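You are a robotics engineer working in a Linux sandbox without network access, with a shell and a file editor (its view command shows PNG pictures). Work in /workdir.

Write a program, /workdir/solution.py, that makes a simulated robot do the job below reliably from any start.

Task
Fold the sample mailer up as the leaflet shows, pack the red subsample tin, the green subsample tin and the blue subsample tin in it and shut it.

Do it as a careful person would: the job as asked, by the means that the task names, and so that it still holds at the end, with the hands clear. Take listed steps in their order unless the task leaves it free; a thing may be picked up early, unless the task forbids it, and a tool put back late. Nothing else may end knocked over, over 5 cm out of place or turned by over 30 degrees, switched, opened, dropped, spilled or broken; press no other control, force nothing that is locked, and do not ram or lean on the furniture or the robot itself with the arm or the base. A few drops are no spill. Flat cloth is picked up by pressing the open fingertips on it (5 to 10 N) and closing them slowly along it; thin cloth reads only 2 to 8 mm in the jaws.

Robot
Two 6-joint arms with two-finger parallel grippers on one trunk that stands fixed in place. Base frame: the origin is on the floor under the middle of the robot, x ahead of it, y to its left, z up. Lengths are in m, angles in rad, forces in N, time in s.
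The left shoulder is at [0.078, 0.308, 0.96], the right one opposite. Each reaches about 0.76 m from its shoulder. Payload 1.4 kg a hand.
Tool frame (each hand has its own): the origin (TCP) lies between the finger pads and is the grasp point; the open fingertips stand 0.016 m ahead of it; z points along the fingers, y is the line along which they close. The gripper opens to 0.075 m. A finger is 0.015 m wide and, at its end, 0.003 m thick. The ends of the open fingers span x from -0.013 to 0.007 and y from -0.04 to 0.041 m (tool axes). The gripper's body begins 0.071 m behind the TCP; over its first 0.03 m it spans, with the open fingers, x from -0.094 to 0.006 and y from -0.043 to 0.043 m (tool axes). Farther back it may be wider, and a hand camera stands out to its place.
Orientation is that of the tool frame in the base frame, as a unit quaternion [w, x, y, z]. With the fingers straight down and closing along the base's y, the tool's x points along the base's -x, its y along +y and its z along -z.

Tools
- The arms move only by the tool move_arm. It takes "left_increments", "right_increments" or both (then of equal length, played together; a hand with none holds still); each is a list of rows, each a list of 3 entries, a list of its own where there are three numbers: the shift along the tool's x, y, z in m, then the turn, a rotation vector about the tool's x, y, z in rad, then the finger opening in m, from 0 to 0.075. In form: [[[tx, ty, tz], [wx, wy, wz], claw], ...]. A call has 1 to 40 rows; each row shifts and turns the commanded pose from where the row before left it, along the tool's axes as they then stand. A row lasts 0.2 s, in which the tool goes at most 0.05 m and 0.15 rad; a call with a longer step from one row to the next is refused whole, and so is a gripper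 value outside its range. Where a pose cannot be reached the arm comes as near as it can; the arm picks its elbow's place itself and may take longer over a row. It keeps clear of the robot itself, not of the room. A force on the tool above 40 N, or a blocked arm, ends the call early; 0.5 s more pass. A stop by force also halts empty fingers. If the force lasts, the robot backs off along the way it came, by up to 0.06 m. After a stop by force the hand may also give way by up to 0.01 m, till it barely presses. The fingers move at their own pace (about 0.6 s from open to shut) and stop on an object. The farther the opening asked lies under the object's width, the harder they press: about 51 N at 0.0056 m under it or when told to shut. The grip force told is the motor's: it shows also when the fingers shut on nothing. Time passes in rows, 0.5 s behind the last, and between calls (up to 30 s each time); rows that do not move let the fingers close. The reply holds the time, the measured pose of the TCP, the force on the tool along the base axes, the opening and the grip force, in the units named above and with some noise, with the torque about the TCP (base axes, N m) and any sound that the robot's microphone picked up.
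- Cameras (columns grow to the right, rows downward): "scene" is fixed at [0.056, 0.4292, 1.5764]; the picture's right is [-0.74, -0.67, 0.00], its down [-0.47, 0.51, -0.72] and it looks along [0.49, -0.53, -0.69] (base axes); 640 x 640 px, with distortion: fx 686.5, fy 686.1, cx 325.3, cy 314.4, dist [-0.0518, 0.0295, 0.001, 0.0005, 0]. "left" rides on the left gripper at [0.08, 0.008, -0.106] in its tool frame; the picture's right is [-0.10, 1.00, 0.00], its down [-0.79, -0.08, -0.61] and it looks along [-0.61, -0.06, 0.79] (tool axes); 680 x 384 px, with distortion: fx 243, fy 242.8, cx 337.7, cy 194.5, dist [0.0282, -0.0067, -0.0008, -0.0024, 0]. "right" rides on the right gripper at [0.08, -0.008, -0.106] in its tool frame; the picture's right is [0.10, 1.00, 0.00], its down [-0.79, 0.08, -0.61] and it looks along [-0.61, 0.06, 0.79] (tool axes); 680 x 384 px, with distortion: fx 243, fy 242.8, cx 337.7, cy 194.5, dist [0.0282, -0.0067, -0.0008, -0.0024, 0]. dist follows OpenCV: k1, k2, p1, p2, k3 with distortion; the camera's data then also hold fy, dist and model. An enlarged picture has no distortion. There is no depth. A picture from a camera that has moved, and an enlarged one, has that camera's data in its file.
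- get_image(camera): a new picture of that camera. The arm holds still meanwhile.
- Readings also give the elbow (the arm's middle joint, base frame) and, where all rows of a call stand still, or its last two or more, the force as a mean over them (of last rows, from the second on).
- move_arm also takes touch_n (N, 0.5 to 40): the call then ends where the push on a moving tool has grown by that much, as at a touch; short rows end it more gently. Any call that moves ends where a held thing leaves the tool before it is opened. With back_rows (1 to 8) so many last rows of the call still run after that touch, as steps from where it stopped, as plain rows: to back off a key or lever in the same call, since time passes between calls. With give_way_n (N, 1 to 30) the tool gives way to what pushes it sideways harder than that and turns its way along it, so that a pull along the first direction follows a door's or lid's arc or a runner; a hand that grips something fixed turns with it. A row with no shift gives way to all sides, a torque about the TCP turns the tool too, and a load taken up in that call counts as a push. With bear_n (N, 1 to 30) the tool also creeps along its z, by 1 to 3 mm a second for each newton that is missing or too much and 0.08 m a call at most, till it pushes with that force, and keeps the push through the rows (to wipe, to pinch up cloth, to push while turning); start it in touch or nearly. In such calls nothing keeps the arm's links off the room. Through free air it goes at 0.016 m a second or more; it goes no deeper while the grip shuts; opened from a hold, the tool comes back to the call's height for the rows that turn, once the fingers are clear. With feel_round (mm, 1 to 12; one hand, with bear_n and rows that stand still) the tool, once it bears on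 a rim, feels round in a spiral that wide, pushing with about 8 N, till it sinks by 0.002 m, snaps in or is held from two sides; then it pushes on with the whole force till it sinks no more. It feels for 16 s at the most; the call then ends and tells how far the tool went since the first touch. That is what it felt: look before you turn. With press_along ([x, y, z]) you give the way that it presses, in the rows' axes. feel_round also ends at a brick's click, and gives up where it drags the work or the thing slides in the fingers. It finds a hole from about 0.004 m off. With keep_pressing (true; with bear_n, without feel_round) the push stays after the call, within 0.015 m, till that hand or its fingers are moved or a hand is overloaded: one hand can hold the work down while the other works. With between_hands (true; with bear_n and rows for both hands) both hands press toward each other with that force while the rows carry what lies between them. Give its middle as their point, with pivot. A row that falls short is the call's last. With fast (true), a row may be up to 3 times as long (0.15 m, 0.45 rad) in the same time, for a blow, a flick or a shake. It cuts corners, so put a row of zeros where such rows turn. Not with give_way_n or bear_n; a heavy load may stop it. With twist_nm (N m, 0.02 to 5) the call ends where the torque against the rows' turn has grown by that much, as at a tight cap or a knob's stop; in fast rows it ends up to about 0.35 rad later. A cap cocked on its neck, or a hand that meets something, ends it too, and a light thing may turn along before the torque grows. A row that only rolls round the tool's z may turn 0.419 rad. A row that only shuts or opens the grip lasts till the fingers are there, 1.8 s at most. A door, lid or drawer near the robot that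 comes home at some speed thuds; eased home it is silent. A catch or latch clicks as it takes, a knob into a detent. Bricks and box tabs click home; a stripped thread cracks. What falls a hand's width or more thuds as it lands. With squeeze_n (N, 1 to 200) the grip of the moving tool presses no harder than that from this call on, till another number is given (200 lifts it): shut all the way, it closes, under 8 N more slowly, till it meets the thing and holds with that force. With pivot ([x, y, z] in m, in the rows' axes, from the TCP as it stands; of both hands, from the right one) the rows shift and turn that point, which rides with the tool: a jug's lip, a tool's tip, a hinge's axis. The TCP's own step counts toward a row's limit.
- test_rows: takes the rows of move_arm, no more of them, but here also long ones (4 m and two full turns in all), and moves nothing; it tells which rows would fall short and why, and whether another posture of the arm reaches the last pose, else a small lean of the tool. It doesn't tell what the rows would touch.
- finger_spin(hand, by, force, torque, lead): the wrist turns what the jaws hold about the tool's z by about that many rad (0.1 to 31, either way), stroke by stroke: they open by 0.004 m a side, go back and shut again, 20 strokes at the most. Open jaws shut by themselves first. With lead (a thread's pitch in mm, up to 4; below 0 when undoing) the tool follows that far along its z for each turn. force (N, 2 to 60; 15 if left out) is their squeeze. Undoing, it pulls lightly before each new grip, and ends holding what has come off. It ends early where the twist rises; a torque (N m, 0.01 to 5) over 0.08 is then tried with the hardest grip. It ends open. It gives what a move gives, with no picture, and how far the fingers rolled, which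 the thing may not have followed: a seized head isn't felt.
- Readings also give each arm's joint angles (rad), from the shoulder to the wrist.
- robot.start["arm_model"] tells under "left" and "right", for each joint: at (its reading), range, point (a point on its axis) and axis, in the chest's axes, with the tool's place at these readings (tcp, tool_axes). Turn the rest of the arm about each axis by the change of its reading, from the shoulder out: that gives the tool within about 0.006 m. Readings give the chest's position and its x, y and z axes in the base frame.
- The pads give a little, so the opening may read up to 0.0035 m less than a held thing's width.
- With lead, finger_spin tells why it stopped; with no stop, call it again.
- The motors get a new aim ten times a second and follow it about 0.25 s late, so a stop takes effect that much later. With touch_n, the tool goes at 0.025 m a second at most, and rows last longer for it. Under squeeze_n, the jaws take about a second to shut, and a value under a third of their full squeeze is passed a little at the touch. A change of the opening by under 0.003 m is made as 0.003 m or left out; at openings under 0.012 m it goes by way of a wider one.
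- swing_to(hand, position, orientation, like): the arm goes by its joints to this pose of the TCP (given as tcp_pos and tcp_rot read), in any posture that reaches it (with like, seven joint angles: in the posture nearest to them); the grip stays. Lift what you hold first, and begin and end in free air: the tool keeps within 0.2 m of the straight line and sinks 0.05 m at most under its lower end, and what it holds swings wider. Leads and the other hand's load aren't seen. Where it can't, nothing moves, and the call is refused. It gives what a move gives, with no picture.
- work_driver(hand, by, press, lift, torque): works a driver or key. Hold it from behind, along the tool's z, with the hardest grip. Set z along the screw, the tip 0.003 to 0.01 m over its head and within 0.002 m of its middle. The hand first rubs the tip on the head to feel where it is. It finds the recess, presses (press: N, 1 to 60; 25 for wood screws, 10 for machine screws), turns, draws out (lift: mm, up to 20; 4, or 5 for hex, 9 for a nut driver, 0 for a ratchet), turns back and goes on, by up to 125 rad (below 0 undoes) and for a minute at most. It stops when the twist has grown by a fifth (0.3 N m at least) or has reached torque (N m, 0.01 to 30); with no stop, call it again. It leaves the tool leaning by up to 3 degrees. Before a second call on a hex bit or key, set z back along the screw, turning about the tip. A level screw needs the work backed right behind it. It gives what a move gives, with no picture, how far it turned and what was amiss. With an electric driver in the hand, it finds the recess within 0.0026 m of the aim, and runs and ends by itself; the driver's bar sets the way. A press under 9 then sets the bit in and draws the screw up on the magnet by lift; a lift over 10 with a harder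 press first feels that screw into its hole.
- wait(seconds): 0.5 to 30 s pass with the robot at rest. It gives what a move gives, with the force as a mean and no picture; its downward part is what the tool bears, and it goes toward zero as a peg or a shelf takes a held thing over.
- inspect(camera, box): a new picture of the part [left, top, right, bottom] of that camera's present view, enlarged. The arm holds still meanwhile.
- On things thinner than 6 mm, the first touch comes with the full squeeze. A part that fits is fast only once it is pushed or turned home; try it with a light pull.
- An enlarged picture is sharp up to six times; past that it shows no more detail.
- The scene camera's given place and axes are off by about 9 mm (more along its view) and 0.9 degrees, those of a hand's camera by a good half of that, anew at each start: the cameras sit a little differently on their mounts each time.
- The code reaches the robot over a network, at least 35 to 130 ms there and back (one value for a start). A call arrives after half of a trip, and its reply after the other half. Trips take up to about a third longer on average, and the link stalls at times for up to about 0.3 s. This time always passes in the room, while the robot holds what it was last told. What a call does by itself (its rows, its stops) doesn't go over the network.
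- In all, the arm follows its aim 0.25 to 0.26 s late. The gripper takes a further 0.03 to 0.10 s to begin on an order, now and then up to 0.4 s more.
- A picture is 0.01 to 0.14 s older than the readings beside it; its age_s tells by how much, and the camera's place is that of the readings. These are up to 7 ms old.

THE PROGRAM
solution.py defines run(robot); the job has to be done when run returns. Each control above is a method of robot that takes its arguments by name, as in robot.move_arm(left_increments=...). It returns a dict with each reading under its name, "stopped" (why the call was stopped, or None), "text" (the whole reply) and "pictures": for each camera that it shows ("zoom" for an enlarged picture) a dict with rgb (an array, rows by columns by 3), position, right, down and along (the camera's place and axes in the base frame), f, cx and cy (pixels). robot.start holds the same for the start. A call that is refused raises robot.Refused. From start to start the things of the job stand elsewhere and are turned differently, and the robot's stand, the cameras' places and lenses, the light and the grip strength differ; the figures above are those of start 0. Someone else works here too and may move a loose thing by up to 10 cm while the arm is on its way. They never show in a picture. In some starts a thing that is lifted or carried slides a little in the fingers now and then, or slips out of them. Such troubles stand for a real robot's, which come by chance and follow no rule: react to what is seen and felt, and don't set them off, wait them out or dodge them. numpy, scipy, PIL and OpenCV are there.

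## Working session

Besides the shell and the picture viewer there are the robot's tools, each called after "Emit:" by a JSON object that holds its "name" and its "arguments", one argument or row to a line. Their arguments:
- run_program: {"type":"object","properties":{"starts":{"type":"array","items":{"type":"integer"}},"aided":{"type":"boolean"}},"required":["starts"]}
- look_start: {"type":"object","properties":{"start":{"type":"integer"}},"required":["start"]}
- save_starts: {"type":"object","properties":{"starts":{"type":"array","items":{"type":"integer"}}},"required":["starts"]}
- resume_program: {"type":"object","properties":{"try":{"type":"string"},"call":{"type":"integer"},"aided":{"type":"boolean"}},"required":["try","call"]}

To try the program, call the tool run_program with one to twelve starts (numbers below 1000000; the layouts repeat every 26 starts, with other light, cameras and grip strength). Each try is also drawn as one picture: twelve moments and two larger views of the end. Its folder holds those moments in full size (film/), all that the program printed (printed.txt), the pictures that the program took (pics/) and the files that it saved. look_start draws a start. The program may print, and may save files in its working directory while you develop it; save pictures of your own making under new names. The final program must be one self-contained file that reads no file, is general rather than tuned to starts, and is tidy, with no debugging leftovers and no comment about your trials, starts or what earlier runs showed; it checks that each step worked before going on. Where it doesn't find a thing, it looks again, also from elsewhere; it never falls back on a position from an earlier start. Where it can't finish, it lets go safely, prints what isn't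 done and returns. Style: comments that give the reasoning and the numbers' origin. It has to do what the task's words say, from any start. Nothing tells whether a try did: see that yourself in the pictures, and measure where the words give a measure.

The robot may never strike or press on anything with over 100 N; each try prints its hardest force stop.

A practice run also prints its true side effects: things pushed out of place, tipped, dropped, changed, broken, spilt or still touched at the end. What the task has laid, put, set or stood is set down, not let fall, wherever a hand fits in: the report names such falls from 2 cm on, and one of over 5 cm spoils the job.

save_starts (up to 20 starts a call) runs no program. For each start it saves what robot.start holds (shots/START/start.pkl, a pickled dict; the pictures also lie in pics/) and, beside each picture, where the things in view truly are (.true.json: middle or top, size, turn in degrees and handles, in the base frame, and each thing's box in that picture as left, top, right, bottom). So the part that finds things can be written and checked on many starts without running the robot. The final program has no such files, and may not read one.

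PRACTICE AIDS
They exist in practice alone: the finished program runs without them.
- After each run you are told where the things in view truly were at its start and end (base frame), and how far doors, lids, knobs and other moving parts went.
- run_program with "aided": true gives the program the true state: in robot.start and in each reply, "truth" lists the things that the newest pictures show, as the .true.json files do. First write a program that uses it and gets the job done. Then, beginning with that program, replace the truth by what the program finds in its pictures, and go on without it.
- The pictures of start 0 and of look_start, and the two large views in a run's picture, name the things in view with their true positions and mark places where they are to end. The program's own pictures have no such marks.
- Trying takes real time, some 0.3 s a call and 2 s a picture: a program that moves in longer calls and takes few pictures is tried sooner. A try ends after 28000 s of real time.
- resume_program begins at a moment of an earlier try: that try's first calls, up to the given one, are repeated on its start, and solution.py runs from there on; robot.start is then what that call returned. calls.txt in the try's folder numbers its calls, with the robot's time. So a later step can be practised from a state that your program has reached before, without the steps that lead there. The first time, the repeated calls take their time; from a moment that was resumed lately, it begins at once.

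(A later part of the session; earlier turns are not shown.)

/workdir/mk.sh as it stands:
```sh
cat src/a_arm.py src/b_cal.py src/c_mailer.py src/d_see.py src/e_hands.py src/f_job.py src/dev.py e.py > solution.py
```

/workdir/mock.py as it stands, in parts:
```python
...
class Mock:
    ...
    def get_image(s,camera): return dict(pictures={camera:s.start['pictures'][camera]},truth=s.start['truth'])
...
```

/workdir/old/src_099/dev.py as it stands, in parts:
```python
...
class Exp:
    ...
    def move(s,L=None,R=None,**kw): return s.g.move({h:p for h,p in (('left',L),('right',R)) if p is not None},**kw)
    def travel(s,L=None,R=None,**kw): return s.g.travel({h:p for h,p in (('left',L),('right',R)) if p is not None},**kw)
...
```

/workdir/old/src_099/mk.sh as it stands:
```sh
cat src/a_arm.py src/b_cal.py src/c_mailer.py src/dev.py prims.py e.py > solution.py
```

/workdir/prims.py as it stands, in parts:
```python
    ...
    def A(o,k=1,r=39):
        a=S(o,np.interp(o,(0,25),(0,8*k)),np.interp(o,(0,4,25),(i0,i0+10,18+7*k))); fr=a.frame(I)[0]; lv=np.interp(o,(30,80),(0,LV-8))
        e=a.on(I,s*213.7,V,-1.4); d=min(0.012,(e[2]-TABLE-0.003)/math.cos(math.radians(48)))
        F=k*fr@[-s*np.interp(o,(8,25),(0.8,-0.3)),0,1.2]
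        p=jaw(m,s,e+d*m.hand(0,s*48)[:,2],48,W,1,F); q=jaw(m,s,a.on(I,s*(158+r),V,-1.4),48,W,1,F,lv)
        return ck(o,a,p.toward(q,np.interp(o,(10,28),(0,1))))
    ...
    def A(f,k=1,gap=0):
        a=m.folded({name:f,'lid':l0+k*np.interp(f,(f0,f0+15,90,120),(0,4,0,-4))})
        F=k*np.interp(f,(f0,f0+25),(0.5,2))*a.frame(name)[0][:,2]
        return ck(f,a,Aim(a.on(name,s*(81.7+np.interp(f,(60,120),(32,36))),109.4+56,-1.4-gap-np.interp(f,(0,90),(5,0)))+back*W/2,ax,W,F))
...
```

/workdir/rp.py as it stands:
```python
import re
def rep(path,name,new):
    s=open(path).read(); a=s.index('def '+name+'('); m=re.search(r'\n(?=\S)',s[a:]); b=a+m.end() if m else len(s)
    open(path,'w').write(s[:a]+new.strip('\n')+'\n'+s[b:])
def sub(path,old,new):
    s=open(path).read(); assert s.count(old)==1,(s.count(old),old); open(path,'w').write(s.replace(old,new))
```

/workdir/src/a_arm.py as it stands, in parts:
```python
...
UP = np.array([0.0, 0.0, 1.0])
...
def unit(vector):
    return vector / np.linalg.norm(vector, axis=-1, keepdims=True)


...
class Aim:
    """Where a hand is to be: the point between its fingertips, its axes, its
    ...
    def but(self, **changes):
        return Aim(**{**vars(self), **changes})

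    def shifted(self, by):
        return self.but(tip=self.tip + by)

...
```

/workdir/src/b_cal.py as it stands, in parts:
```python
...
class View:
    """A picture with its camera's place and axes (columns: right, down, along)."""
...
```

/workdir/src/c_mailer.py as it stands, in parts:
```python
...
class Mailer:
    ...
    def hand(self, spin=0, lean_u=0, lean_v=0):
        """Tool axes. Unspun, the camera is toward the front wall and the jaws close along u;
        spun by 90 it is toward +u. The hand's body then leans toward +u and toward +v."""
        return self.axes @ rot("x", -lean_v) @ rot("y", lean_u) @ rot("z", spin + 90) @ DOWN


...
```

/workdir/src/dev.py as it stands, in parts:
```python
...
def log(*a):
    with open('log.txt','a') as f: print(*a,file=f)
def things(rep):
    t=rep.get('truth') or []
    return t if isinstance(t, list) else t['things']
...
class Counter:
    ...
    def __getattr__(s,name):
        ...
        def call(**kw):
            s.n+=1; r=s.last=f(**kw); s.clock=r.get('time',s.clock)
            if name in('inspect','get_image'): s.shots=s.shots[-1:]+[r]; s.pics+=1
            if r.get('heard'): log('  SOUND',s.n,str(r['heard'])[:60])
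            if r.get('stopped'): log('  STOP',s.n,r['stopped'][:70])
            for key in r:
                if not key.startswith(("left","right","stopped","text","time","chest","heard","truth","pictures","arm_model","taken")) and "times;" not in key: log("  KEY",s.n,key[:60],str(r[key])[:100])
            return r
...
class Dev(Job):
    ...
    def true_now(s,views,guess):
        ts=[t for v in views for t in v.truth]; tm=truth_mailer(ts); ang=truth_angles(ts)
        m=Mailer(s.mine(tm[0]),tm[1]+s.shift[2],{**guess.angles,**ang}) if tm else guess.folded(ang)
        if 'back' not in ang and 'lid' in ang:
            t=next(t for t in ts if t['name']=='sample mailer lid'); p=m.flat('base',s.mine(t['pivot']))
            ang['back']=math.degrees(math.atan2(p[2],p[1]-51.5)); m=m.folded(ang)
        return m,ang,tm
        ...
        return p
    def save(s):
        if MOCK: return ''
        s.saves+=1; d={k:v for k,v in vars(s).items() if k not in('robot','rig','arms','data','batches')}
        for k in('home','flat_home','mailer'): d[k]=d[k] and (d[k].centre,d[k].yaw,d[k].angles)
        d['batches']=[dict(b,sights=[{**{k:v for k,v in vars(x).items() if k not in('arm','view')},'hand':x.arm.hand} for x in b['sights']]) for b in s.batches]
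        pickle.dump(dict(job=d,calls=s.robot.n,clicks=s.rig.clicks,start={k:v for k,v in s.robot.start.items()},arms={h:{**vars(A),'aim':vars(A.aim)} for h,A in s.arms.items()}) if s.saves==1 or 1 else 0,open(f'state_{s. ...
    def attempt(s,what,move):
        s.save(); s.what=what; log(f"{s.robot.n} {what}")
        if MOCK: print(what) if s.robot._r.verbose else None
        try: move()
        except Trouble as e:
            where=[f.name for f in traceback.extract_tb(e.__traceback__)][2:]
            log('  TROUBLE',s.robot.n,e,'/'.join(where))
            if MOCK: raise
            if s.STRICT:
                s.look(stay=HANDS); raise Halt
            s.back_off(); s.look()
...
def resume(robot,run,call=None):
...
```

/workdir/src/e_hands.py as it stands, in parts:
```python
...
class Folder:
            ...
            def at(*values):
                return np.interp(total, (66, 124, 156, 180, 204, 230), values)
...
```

Emit:
{"name": "run_program", "arguments": {
  "starts": [16,15,0],
  "aided": true
}}

```text
start 16: the program ran to its end; ended at 201 s after 108 calls; force stops 0; side effects: none; picture: runs/102_start16/film.png
truly, at the start (base frame, m): sample mailer middle [0.463, -0.223, 0.741], turned 165.0 degrees; subsample tin middle [0.456, 0.127, 0.749], turned -116.0 degrees; sample mailer inside top [0.462, -0.227, 0.743], turned 165.0 degrees; subsample tin middle [0.514, -0.038, 0.749], turned -82.0 degrees; subsample tin middle [0.654, -0.468, 0.749], turned 108.0 degrees; sample mailer right back ear middle [0.333, -0.27, 0.741], turned to 0.0 degrees (shut 90.0, open 0.0); sample mailer right lid wing middle [0.321, -0.35, 0.741], turned to 0.0 degrees (shut 90.0, open 0.0); sample mailer right wall top middle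 [0.313, -0.183, 0.741], turned to -0.0 degrees (shut 90.0, open 0.0); sample mailer right inner wall middle [0.283, -0.174, 0.741], turned to -0.0 degrees (shut 90.0, open 0.0); sample mailer right outer wall middle [0.344, -0.191, 0.741], turned to -0.0 degrees (shut 90.0, open 0.0); sample mailer right front ear middle [0.375, -0.118, 0.741], turned to -0.0 degrees (shut 90.0, open 0.0); sample mailer back wall middle [0.441, -0.301, 0.741], turned to -0.0 degrees (shut 90.0, open 0.0); sample mailer lid middle [0.421, -0.377, 0.741], turned to -0.0 degrees (shut 90.0, open 0.0); sample mailer tuck flap middle [0.401, -0.45, 0.741], turned to -0.0 degrees (shut 90.0, open 0.0); sample mailer front wall middle [0.484, -0.146, 0.741], turned to 0.0 degrees (shut 90.0, open 0.0); sample mailer left lid wing middle [0.52, -0.405, 0.741], turned to 0.0 degrees (shut 90.0, open 0.0)
truly, at the end (base frame, m): sample mailer middle [0.439, 0.0, 0.742], turned 170.0 degrees; subsample tin middle [0.596, 0.218, 0.749], turned -100.0 degrees; sample mailer inside top [0.438, -0.004, 0.743], turned 170.0 degrees; subsample tin middle [0.554, -0.49, 0.749], turned -135.0 degrees; subsample tin middle [0.381, -0.523, 0.749], turned 89.0 degrees; sample mailer tuck flap middle [0.4, -0.231, 0.741], turned to 0.0 degrees (shut 90.0, open 0.0); sample mailer lid middle [0.413, -0.157, 0.742], turned to -0.0 degrees (shut 90.0, open 0.0); sample mailer right front ear middle [0.341, 0.097, 0.742], turned to 0.0 degrees (shut 90.0, open 0.0); sample mailer right lid wing middle [0.311, -0.14, 0.742], turned to 0.2 degrees (shut 90.0, open 0.0); sample mailer front wall middle [0.452, 0.08, 0.742], turned to 0.2 degrees (shut 90.0, open 0.0); sample mailer left lid wing middle [0.514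, -0.174, 0.742], turned to 0.2 degrees (shut 90.0, open 0.0); sample mailer right outer wall middle [0.318, 0.021, 0.742], turned to 0.0 degrees (shut 90.0, open 0.0); sample mailer back wall middle [0.426, -0.079, 0.742], turned to 0.0 degrees (shut 90.0, open 0.0); sample mailer right wall top middle [0.286, 0.026, 0.742], turned to -0.0 degrees (shut 90.0, open 0.0); sample mailer right inner wall middle [0.255, 0.031, 0.742], turned to -0.0 degrees (shut 90.0, open 0.0); sample mailer right back ear middle [0.315, -0.059, 0.742], turned to 0.3 degrees (shut 90.0, open 0.0)
truly, parts that move: sample mailer right back ear turns from 90 (shut) to 0 (open) degrees: 0 at the start, 0 to 0.3 on the way, 0.3 at the end; sample mailer right lid wing turns from 90 (shut) to 0 (open) degrees: 0 at the start, 0 to 0.2 on the way, 0.2 at the end; sample mailer right wall top turns from 90 (shut) to 0 (open) degrees: -0 at the start, -0 to -0 on the way, -0 at the end; sample mailer right inner wall turns from 90 (shut) to 0 (open) degrees: -0 at the start, -0 to -0 on the way, -0 at the end; sample mailer right outer wall turns from 90 (shut) to 0 (open) degrees: -0 at the start, -0 to -0 on the way, 0 at the end; sample mailer right front ear turns from 90 (shut) to 0 (open) degrees: -0 at the start, -0 to -0 on the way, 0 at the end; sample mailer back wall turns from 90 (shut) to 0 (open) degrees: -0 at the start, -0 to -0 on the way, 0 at the end; sample mailer lid turns from 90 (shut) to 0 (open) degrees: -0 at the start, -0 to 0.3 on the way, -0 at the end

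start 15: the program ran to its end; ended at 141 s after 79 calls; force stops 1, the hardest at 40 N; side effects: none; picture: runs/102_start15/film.png
truly, at the start (base frame, m): sample mailer middle [0.427, -0.042, 0.741], turned -97.0 degrees; subsample tin middle [0.498, 0.216, 0.749], turned -120.0 degrees; sample mailer inside top [0.431, -0.042, 0.743], turned -97.0 degrees; subsample tin middle [0.609, 0.157, 0.749], turned -179.0 degrees; subsample tin middle [0.563, -0.313, 0.749], turned -100.0 degrees; sample mailer left front ear middle [0.361, 0.079, 0.741], turned to -0.0 degrees (shut 90.0, open 0.0); sample mailer left inner wall middle [0.448, 0.144, 0.741], turned to -0.0 degrees (shut 90.0, open 0.0); sample mailer left wall top middle [0.445, 0.112, 0.741], turned to -0.0 degrees (shut 90.0, open 0.0); sample mailer left outer wall middle [0.441, 0.08, 0.741], turned to -0.0 degrees (shut 90.0, open 0.0); sample mailer right front ear middle [0.336, -0.144, 0.741], turned to -0.0 degrees (shut 90.0, open 0.0); sample mailer front wall middle [0.347, -0.032, 0.741], turned to 0.0 degrees (shut 90.0, open 0.0); sample mailer right outer wall middle [0.413, -0.163, 0.741], turned to -0.0 degrees (shut 90.0, open 0.0); sample mailer left back ear middle [0.518, 0.061, 0.741], turned to 0.0 degrees (shut 90.0, open 0.0); sample mailer right wall top middle [0.409, -0.195, 0.741], turned to -0.0 degrees (shut 90.0, open 0.0); sample mailer right inner wall middle [0.406, -0.227, 0.741], turned to -0.0 degrees (shut 90.0, open 0.0); sample mailer right back ear middle [0.493, -0.162, 0.741], turned to 0.0 degrees (shut 90.0, open 0.0)
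truly, at the end (base frame, m): sample mailer middle [0.417, -0.036, 0.742], turned -98.0 degrees; subsample tin middle [0.583, 0.259, 0.749], turned -113.0 degrees; sample mailer inside top [0.421, -0.036, 0.743], turned -98.0 degrees; subsample tin middle [0.609, 0.157, 0.749], turned -179.0 degrees; subsample tin middle [0.563, -0.313, 0.749], turned -100.0 degrees; sample mailer right inner wall middle [0.392, -0.22, 0.742], turned to -0.0 degrees (shut 90.0, open 0.0); sample mailer right wall top middle [0.396, -0.189, 0.742], turned to -0.0 degrees (shut 90.0, open 0.0); sample mailer left inner wall middle [0.441, 0.149, 0.742], turned to -0.0 degrees (shut 90.0, open 0.0); sample mailer left wall top middle [0.437, 0.118, 0.742], turned to -0.0 degrees (shut 90.0, open 0.0); sample mailer left front ear middle [0.353, 0.086, 0.742], turned to 0.0 degrees (shut 90.0, open 0.0); sample mailer right outer wall middle [0.401, -0.157, 0.742], turned to 0.2 degrees (shut 90.0, open 0.0); sample mailer right front ear middle [0.324, -0.137, 0.742], turned to 0.0 degrees (shut 90.0, open 0.0); sample mailer left outer wall middle [0.433, 0.086, 0.742], turned to 0.0 degrees (shut 90.0, open 0.0); sample mailer right back ear middle [0.48, -0.157, 0.742], turned to 0.1 degrees (shut 90.0, open 0.0); sample mailer left back ear middle [0.51, 0.065, 0.742], turned to 0.1 degrees (shut 90.0, open 0.0); sample mailer front wall middle [0.337, -0.025, 0.742], turned to 0.0 degrees (shut 90.0, open 0.0)
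truly, parts that move: sample mailer left front ear turns from 90 (shut) to 0 (open) degrees: -0 at the start, -0 to -0 on the way, 0 at the end; sample mailer left inner wall turns from 90 (shut) to 0 (open) degrees: -0 at the start, -0 to -0 on the way, -0 at the end; sample mailer left wall top turns from 90 (shut) to 0 (open) degrees: -0 at the start, -0 to -0 on the way, -0 at the end; sample mailer left outer wall turns from 90 (shut) to 0 (open) degrees: -0 at the start, -0 to -0 on the way, 0 at the end; sample mailer right front ear turns from 90 (shut) to 0 (open) degrees: -0 at the start, -0 to -0 on the way, 0 at the end; sample mailer front wall turns from 90 (shut) to 0 (open) degrees: 0 at the start, 0 to 0 on the way, 0 at the end; sample mailer right outer wall turns from 90 (shut) to 0 (open) degrees: -0 at the start, -0 to 0.2 on the way, 0.2 at the end; sample mailer left back ear turns from 90 (shut) to 0 (open) degrees: 0 at the start, 0 to 0.1 on the way, 0.1 at the end

start 0: the program ran to its end; ended at 164 s after 92 calls; force stops 0; side effects: none; picture: runs/102_start0/film.png
truly, at the start (base frame, m): sample mailer middle [0.474, -0.143, 0.741], turned -88.0 degrees; subsample tin middle [0.545, 0.081, 0.749], turned 179.0 degrees; sample mailer inside top [0.478, -0.143, 0.743], turned -88.0 degrees; subsample tin middle [0.511, 0.187, 0.749], turned 0.0 degrees; subsample tin middle [0.594, -0.366, 0.749], turned 173.0 degrees; sample mailer right front ear middle [0.398, -0.258, 0.741], turned to -0.0 degrees (shut 90.0, open 0.0); sample mailer front wall middle [0.394, -0.146, 0.741], turned to -0.0 degrees (shut 90.0, open 0.0); sample mailer right outer wall middle [0.477, -0.266, 0.741], turned to -0.0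 degrees (shut 90.0, open 0.0); sample mailer right wall top middle [0.478, -0.298, 0.741], turned to -0.0 degrees (shut 90.0, open 0.0); sample mailer right inner wall middle [0.479, -0.33, 0.741], turned to 0.0 degrees (shut 90.0, open 0.0); sample mailer left front ear middle [0.392, -0.033, 0.741], turned to -0.0 degrees (shut 90.0, open 0.0); sample mailer right back ear middle [0.556, -0.253, 0.741], turned to 0.0 degrees (shut 90.0, open 0.0); sample mailer back wall middle [0.555, -0.141, 0.741], turned to -0.0 degrees (shut 90.0, open 0.0); sample mailer left outer wall middle [0.47, -0.021, 0.741], turned to -0.0 degrees (shut 90.0, open 0.0); sample mailer left wall top middle [0.469, 0.012, 0.741], turned to -0.0 degrees (shut 90.0, open 0.0); sample mailer left back ear middle [0.55, -0.029, 0.741], turned to 0.0 degrees (shut 90.0, open 0.0)
truly, at the end (base frame, m): sample mailer middle [0.449, -0.052, 0.742], turned -90.0 degrees; subsample tin middle [0.609, 0.174, 0.749], turned -169.0 degrees; subsample tin middle [0.597, 0.279, 0.749], turned 13.0 degrees; subsample tin middle [0.594, -0.366, 0.749], turned 173.0 degrees; sample mailer right inner wall middle [0.449, -0.238, 0.742], turned to 0.0 degrees (shut 90.0, open 0.0); sample mailer right wall top middle [0.449, -0.207, 0.742], turned to 0.0 degrees (shut 90.0, open 0.0); sample mailer right front ear middle [0.37, -0.164, 0.742], turned to 0.0 degrees (shut 90.0, open 0.0); sample mailer right outer wall middle [0.449, -0.175, 0.742], turned to 0.0 degrees (shut 90.0, open 0.0); sample mailer left inner wall middle [0.45, 0.134, 0.742], turned to -0.0 degrees (shut 90.0, open 0.0); sample mailer left wall top middle [0.45, 0.103, 0.742], turned to 0.0 degrees (shut 90.0, open 0.0); sample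 mailer left front ear middle [0.37, 0.06, 0.742], turned to 0.0 degrees (shut 90.0, open 0.0); sample mailer left outer wall middle [0.45, 0.07, 0.742], turned to 0.0 degrees (shut 90.0, open 0.0); sample mailer right back ear middle [0.528, -0.165, 0.742], turned to 0.2 degrees (shut 90.0, open 0.0); sample mailer left back ear middle [0.529, 0.06, 0.742], turned to 0.1 degrees (shut 90.0, open 0.0); sample mailer front wall middle [0.369, -0.052, 0.742], turned to 0.1 degrees (shut 90.0, open 0.0); sample mailer right lid wing middle [0.609, -0.155, 0.742], turned to 0.1 degrees (shut 90.0, open 0.0)
truly, parts that move: sample mailer right front ear turns from 90 (shut) to 0 (open) degrees: -0 at the start, -0 to -0 on the way, 0 at the end; sample mailer front wall turns from 90 (shut) to 0 (open) degrees: -0 at the start, -0 to 0.1 on the way, 0.1 at the end; sample mailer right outer wall turns from 90 (shut) to 0 (open) degrees: -0 at the start, -0 to -0 on the way, 0 at the end; sample mailer right wall top turns from 90 (shut) to 0 (open) degrees: -0 at the start, -0 to -0 on the way, 0 at the end; sample mailer right inner wall turns from 90 (shut) to 0 (open) degrees: 0 at the start, 0 to 0 on the way, 0 at the end; sample mailer left front ear turns from 90 (shut) to 0 (open) degrees: -0 at the start, -0 to -0 on the way, 0 at the end; sample mailer right back ear turns from 90 (shut) to 0 (open) degrees: 0 at the start, 0 to 0.2 on the way, 0.2 at the end; sample mailer back wall turns from 90 (shut) to 0 (open) degrees: -0 at the start, -0 to -0 on the way, 0 at the end
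```

```bash
cd /workdir; cat > last.sh <<'EOF'
# last.sh [run] : compact logs
n=${1:-$(ls -d runs/* | sort | tail -1 | cut -d_ -f1 | cut -d/ -f2)}; for d in runs/${n}_*; do echo "== $d"; cat $d/log.txt 2>/dev/null | tr '\n' '~' | sed 's/~   */ | /g; s/a held thing[^|~]*/held-left/g' | tr '~' '\n' | cut -c1-${2:-330} | tail -${3:-100}; done
EOF
sh last.sh
```

```text
== runs/102_start0
0 find the mailer and the tins | cal [1.8 3.3] 0.18 miss 1.2 1.1 1.5 1.0 1.8 1.3 1.6 1.1
22 put the red tin aside | tin [0. 0.] 0 | tin [ 5. -2.] 0
38 put the green tin aside | tin [0. 0.] 0 | tin [-8.  3.] 0
52 slide the blank within reach | 62 M62,22,3 
62 slide the blank within reach | 72 M36,17,3 
72 slide the blank within reach | 82 M24,11,2 
82 slide the blank within reach | 92 M19,8,2 
GIVEN UP cannot slide the blank within reach
calls 92 pics 22 time 164 real 96
== runs/102_start15
0 find the mailer and the tins | cal [4.7 1.9] 0.37 miss 1.1 0.8 1.9 0.6 0.7 1.0 0.9 0.7
22 put the red tin aside | tin [0. 0.] 0 | tin [-4.  2.] 0
38 slide the blank within reach | STOP 43 stopped in row 4 (right hand): the force on the tool passed its limit  | KEY 43 stops so far 1, the hardest at 40 N | TROUBLE 43 stopped in row 4 (right hand): the force on the tool passed its limit at 40 N (the readings are from after the stop); the commanded pose is now the measured on
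49 slide the blank within reach | KEY 50 stops so far 1, the hardest at 40 N | KEY 51 stops so far 1, the hardest at 40 N | KEY 52 stops so far 1, the hardest at 40 N | KEY 53 stops so far 1, the hardest at 40 N | KEY 54 stops so far 1, the hardest at 40 N | KEY 55 stops so far 1, the hardest at 40 N | KEY 56 stops so far 1, the
59 slide the blank within reach | KEY 60 stops so far 1, the hardest at 40 N | KEY 61 stops so far 1, the hardest at 40 N | KEY 62 stops so far 1, the hardest at 40 N | KEY 63 stops so far 1, the hardest at 40 N | KEY 64 stops so far 1, the hardest at 40 N | KEY 65 stops so far 1, the hardest at 40 N | KEY 66 stops so far 1, the
69 slide the blank within reach | KEY 70 stops so far 1, the hardest at 40 N | KEY 71 stops so far 1, the hardest at 40 N | KEY 72 stops so far 1, the hardest at 40 N | KEY 73 stops so far 1, the hardest at 40 N | KEY 74 stops so far 1, the hardest at 40 N | KEY 75 stops so far 1, the hardest at 40 N | KEY 76 stops so far 1, the
GIVEN UP cannot slide the blank within reach
calls 79 pics 20 time 141 real 79
== runs/102_start16
0 find the mailer and the tins | cal [-10.3   3.6] 0.18 miss 0.3 0.4 0.6 0.4 0.6 0.5 1.1 0.7
22 put the red tin aside | tin [0. 0.] 0 | tin [-6.  2.] 0
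38 put the green tin aside | tin [0. 0.] 0 | tin [-6. -6.] 0
53 put the blue tin aside | tin [0. 0.] 0 | tin [2. 0.] 0
68 slide the blank within reach | 78 M12,44,-98 
78 slide the blank within reach | 88 M-27,40,-98 
88 slide the blank within reach | 98 M-34,27,-96 
98 slide the blank within reach | 108 M-35,14,-94 
GIVEN UP cannot slide the blank within reach
calls 108 pics 24 time 201 real 135
```

```bash
cd /workdir && python3 - <<'EOF'
from rp import sub
sub('src/dev.py','"arm_model","taken")','"arm_model","taken","stops so far")')
sub('src/dev.py',"log('  TROUBLE',s.robot.n,e,","log('  TROUBLE',s.robot.n,str(e)[:45],")
sub('src/dev.py',"r['stopped'][:70]","r['stopped'].replace('stopped in ','').replace('the force on the tool passed its limit','force')[:45]")
sub('src/dev.py',"    def save(s):","""    def peek(s,camera='scene'):
        v=View(s.robot.get_image(camera=camera)['pictures'][camera]); v.truth=things(s.robot.last); s.mailer=s.true_now([v],s.mailer)[0]; return s.mailer
    def save(s):""")
EOF
cat > e.py <<'EOF'
def run(robot):
    j=resume(robot,'102_start0',52); g=j.rig; h='right'; A=g.arms[h]; first=True
    tests=[('open2',0,0,0,.075,2,0,.005),('open5',0,0,0,.075,5,0,.005),('open10ff',0,0,0,.075,10,4,.005),('shut5',0,0,0,0,5,2,.005),('side25',90,25,0,0,5,2,.005),('face30',0,30,0,0,5,2,.005),('face30b',0,30,0,0,5,2,.005),('toward25',0,0,-25,0,5,2,.005),('open5fast',0,0,0,.075,5,2,.02)]
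    for i,(name,spin,lu,lv,w,F,ff,step) in enumerate(tests):
        m=j.mailer; ax=m.hand(spin,lu,lv); d=np.array([0,0.05*(-1)**i,0]); p=Aim(m.at(0,30,2.8+6*abs(ax[2,0])+2.5*abs(ax[2,1])),ax,w); f=-F*UP+ff*unit(d)
        g.travel({h:p.shifted(0.02*UP)}); g.move({h:[p.shifted(0.006*UP),p,p.but(push=-F*UP)]},step=0.005); t0=A.tip.copy()
        g.move({h:[p.but(push=f),p.shifted(d).but(push=f)]},step=step); t1=A.tip.copy(); n=j.peek()
        log(name,'hand',np.round((t1-t0)*1000),'blank',np.round((n.at(0,30,0)-m.at(0,30,0))*1000),round(n.yaw-m.yaw,1),'z',round((t1[2]-p.tip[2])*1000,1),A.force)
        g.move({h:[p.shifted(d),p.shifted(d+0.02*UP)]}); j.peek()
    for name,F,kw in (('turn4',4,{}),('turn10',10,{}),('bear6',0,dict(bear_n=6))):
        m=j.mailer; p=Aim(m.at(0,30,2.8),m.hand(0),0.075)
        g.travel({h:p.shifted(0.02*UP)}); g.move({h:[p.shifted(0.006*UP),p,p.but(push=-F*UP)]},step=0.005)
        g.move({h:p.but(axes=m.hand(30),push=-F*UP)},swing=0.03,**kw); n=j.peek(); log(name,round(n.yaw-m.yaw,1),np.round((A.tip-p.tip)*1000,1),A.force)
        if not kw: g.move({h:[p.but(axes=m.hand(30)),p.shifted(0.02*UP).but(axes=m.hand(30))]})
EOF
sh mk.sh
```

```text
(no output)
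```

Emit:
{"name": "resume_program", "arguments": {
  "try": "102_start0",
  "call": 52,
  "aided": true
}}

```text
start 0: the program ran to its end; ended at 179 s after 68 calls; force stops 0; side effects: mailer is still touched; picture: runs/103_start0/film.png
truly, at the start (base frame, m): sample mailer middle [0.474, -0.143, 0.741], turned -88.0 degrees; subsample tin middle [0.545, 0.081, 0.749], turned 179.0 degrees; sample mailer inside top [0.478, -0.143, 0.743], turned -88.0 degrees; subsample tin middle [0.511, 0.187, 0.749], turned 0.0 degrees; subsample tin middle [0.594, -0.366, 0.749], turned 173.0 degrees; sample mailer right front ear middle [0.398, -0.258, 0.741], turned to -0.0 degrees (shut 90.0, open 0.0); sample mailer front wall middle [0.394, -0.146, 0.741], turned to -0.0 degrees (shut 90.0, open 0.0); sample mailer right outer wall middle [0.477, -0.266, 0.741], turned to -0.0 degrees (shut 90.0, open 0.0); sample mailer right wall top middle [0.478, -0.298, 0.741], turned to -0.0 degrees (shut 90.0, open 0.0); sample mailer right inner wall middle [0.479, -0.33, 0.741], turned to 0.0 degrees (shut 90.0, open 0.0); sample mailer left front ear middle [0.392, -0.033, 0.741], turned to -0.0 degrees (shut 90.0, open 0.0); sample mailer right back ear middle [0.556, -0.253, 0.741], turned to 0.0 degrees (shut 90.0, open 0.0); sample mailer back wall middle [0.555, -0.141, 0.741], turned to -0.0 degrees (shut 90.0, open 0.0); sample mailer left outer wall middle [0.47, -0.021, 0.741], turned to -0.0 degrees (shut 90.0, open 0.0); sample mailer left wall top middle [0.469, 0.012, 0.741], turned to -0.0 degrees (shut 90.0, open 0.0); sample mailer left back ear middle [0.55, -0.029, 0.741], turned to 0.0 degrees (shut 90.0, open 0.0)
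truly, at the end (base frame, m): sample mailer middle [0.492, -0.128, 0.741], turned -85.0 degrees; subsample tin middle [0.609, 0.174, 0.749], turned -169.0 degrees; sample mailer inside top [0.496, -0.128, 0.743], turned -85.0 degrees; subsample tin middle [0.597, 0.279, 0.749], turned 13.0 degrees; subsample tin middle [0.594, -0.366, 0.749], turned 173.0 degrees; sample mailer back wall middle [0.573, -0.121, 0.741], turned to 0.0 degrees (shut 90.0, open 0.0); sample mailer front wall middle [0.412, -0.135, 0.742], turned to 0.2 degrees (shut 90.0, open 0.0); sample mailer left back ear middle [0.561, -0.009, 0.742], turned to 0.0 degrees (shut 90.0, open 0.0); sample mailer left outer wall middle [0.482, -0.006, 0.742], turned to 0.0 degrees (shut 90.0, open 0.0); sample mailer right back ear middle [0.581, -0.233, 0.742], turned to 0.2 degrees (shut 90.0, open 0.0); sample mailer lid middle [0.651, -0.114, 0.742], turned to -0.0 degrees (shut 90.0, open 0.0); sample mailer right outer wall middle [0.503, -0.25, 0.742], turned to 0.0 degrees (shut 90.0, open 0.0); sample mailer left wall top middle [0.479, 0.026, 0.742], turned to 0.0 degrees (shut 90.0, open 0.0); sample mailer left front ear middle [0.404, -0.023, 0.742], turned to 0.0 degrees (shut 90.0, open 0.0); sample mailer right front ear middle [0.423, -0.247, 0.742], turned to 0.0 degrees (shut 90.0, open 0.0); sample mailer left lid wing middle [0.643, -0.012, 0.742], turned to 0.1 degrees (shut 90.0, open 0.0)
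truly, parts that move: sample mailer right front ear turns from 90 (shut) to 0 (open) degrees: -0 at the start, -0 to -0 on the way, 0 at the end; sample mailer front wall turns from 90 (shut) to 0 (open) degrees: -0 at the start, -0 to 0.2 on the way, 0.2 at the end; sample mailer right outer wall turns from 90 (shut) to 0 (open) degrees: -0 at the start, -0 to 0.2 on the way, 0 at the end; sample mailer right wall top turns from 90 (shut) to 0 (open) degrees: -0 at the start, -0 to -0 on the way, 0 at the end; sample mailer right inner wall turns from 90 (shut) to 0 (open) degrees: 0 at the start, 0 to 0 on the way, 0 at the end; sample mailer left front ear turns from 90 (shut) to 0 (open) degrees: -0 at the start, -0 to -0 on the way, 0 at the end; sample mailer right back ear turns from 90 (shut) to 0 (open) degrees: 0 at the start, 0 to 0.2 on the way, 0.2 at the end; sample mailer back wall turns from 90 (shut) to 0 (open) degrees: -0 at the start, -0 to -0 on the way, 0 at the end
```

```bash
cd /workdir && sh last.sh
```

```text
== runs/103_start0
open2 hand [ 2. 51. -2.] blank [-0.  3.  0.] -0.0 z -4.5 [ 0.2 -0.4 -2. ]
open5 hand [  3. -40.   0.] blank [  1. -29.   0.] 0.6 z -2.0 [9.6 4.5 0.3]
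open10ff hand [ -8.  48. -11.] blank [ 4. 37.  0.] 0.6 z -12.3 [-6.2 -5.3  7. ]
shut5 hand [  3. -50.  -1.] blank [  2. -33.   0.] 1.1 z -2.8 [11.5  4.3  1.4]
side25 hand [ 4. 48. -0.] blank [ 3. 31.  0.] -1.1 z -2.1 [-8.  -4.8  5.3]
face30 hand [  0. -57.  -1.] blank [ -1. -39.   0.] 1.1 z -3.5 [-7.6  2.5  2.2]
face30b hand [ 4. 46.  0.] blank [ 2. 39.  0.] -1.1 z -3.0 [-10.9  -3.5   4.9]
toward25 hand [ -3. -51.  -1.] blank [  0. -24.   0.] 0.6 z -2.9 [4.7 3.9 3. ]
open5fast hand [ -9.  49. -19.] blank [ 7. 31.  0.] -0.6 z -21.2 [-3.4 -2.6  0.8]
turn4 0.6 [18.4  8.2  1. ] [-0.7  0.5  2.6]
turn10 0.1 [19.1 10.7  4.4] [ 5.7  1.6 12.1]
bear6 1.6 [10.7  9.4 -1. ] [0.6 0.4 8.2]
```

```bash
cd /workdir; ls; wc -l src/*.py; cat mk.sh; cat src/e.py
```

```text
base.py
cal
cal1.py
cal2.py
cal3.py
e.py
geo.py
hand.pkl
hm.py
k.py
last.sh
lib.py
mk.sh
mock.py
mont.py
near.py
old
pics
prims.py
rp.py
runs
s1.py
shots
solution.py
src
start0
top.py
v
  378 src/a_arm.py
  243 src/b_cal.py
  123 src/c_mailer.py
    3 src/d_see.py
  141 src/dev.py
  585 src/e_hands.py
  256 src/f_job.py
 1729 total
cat src/a_arm.py src/b_cal.py src/c_mailer.py src/d_see.py src/e_hands.py src/f_job.py src/dev.py e.py > solution.pycat: src/e.py: No such file or directory
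```

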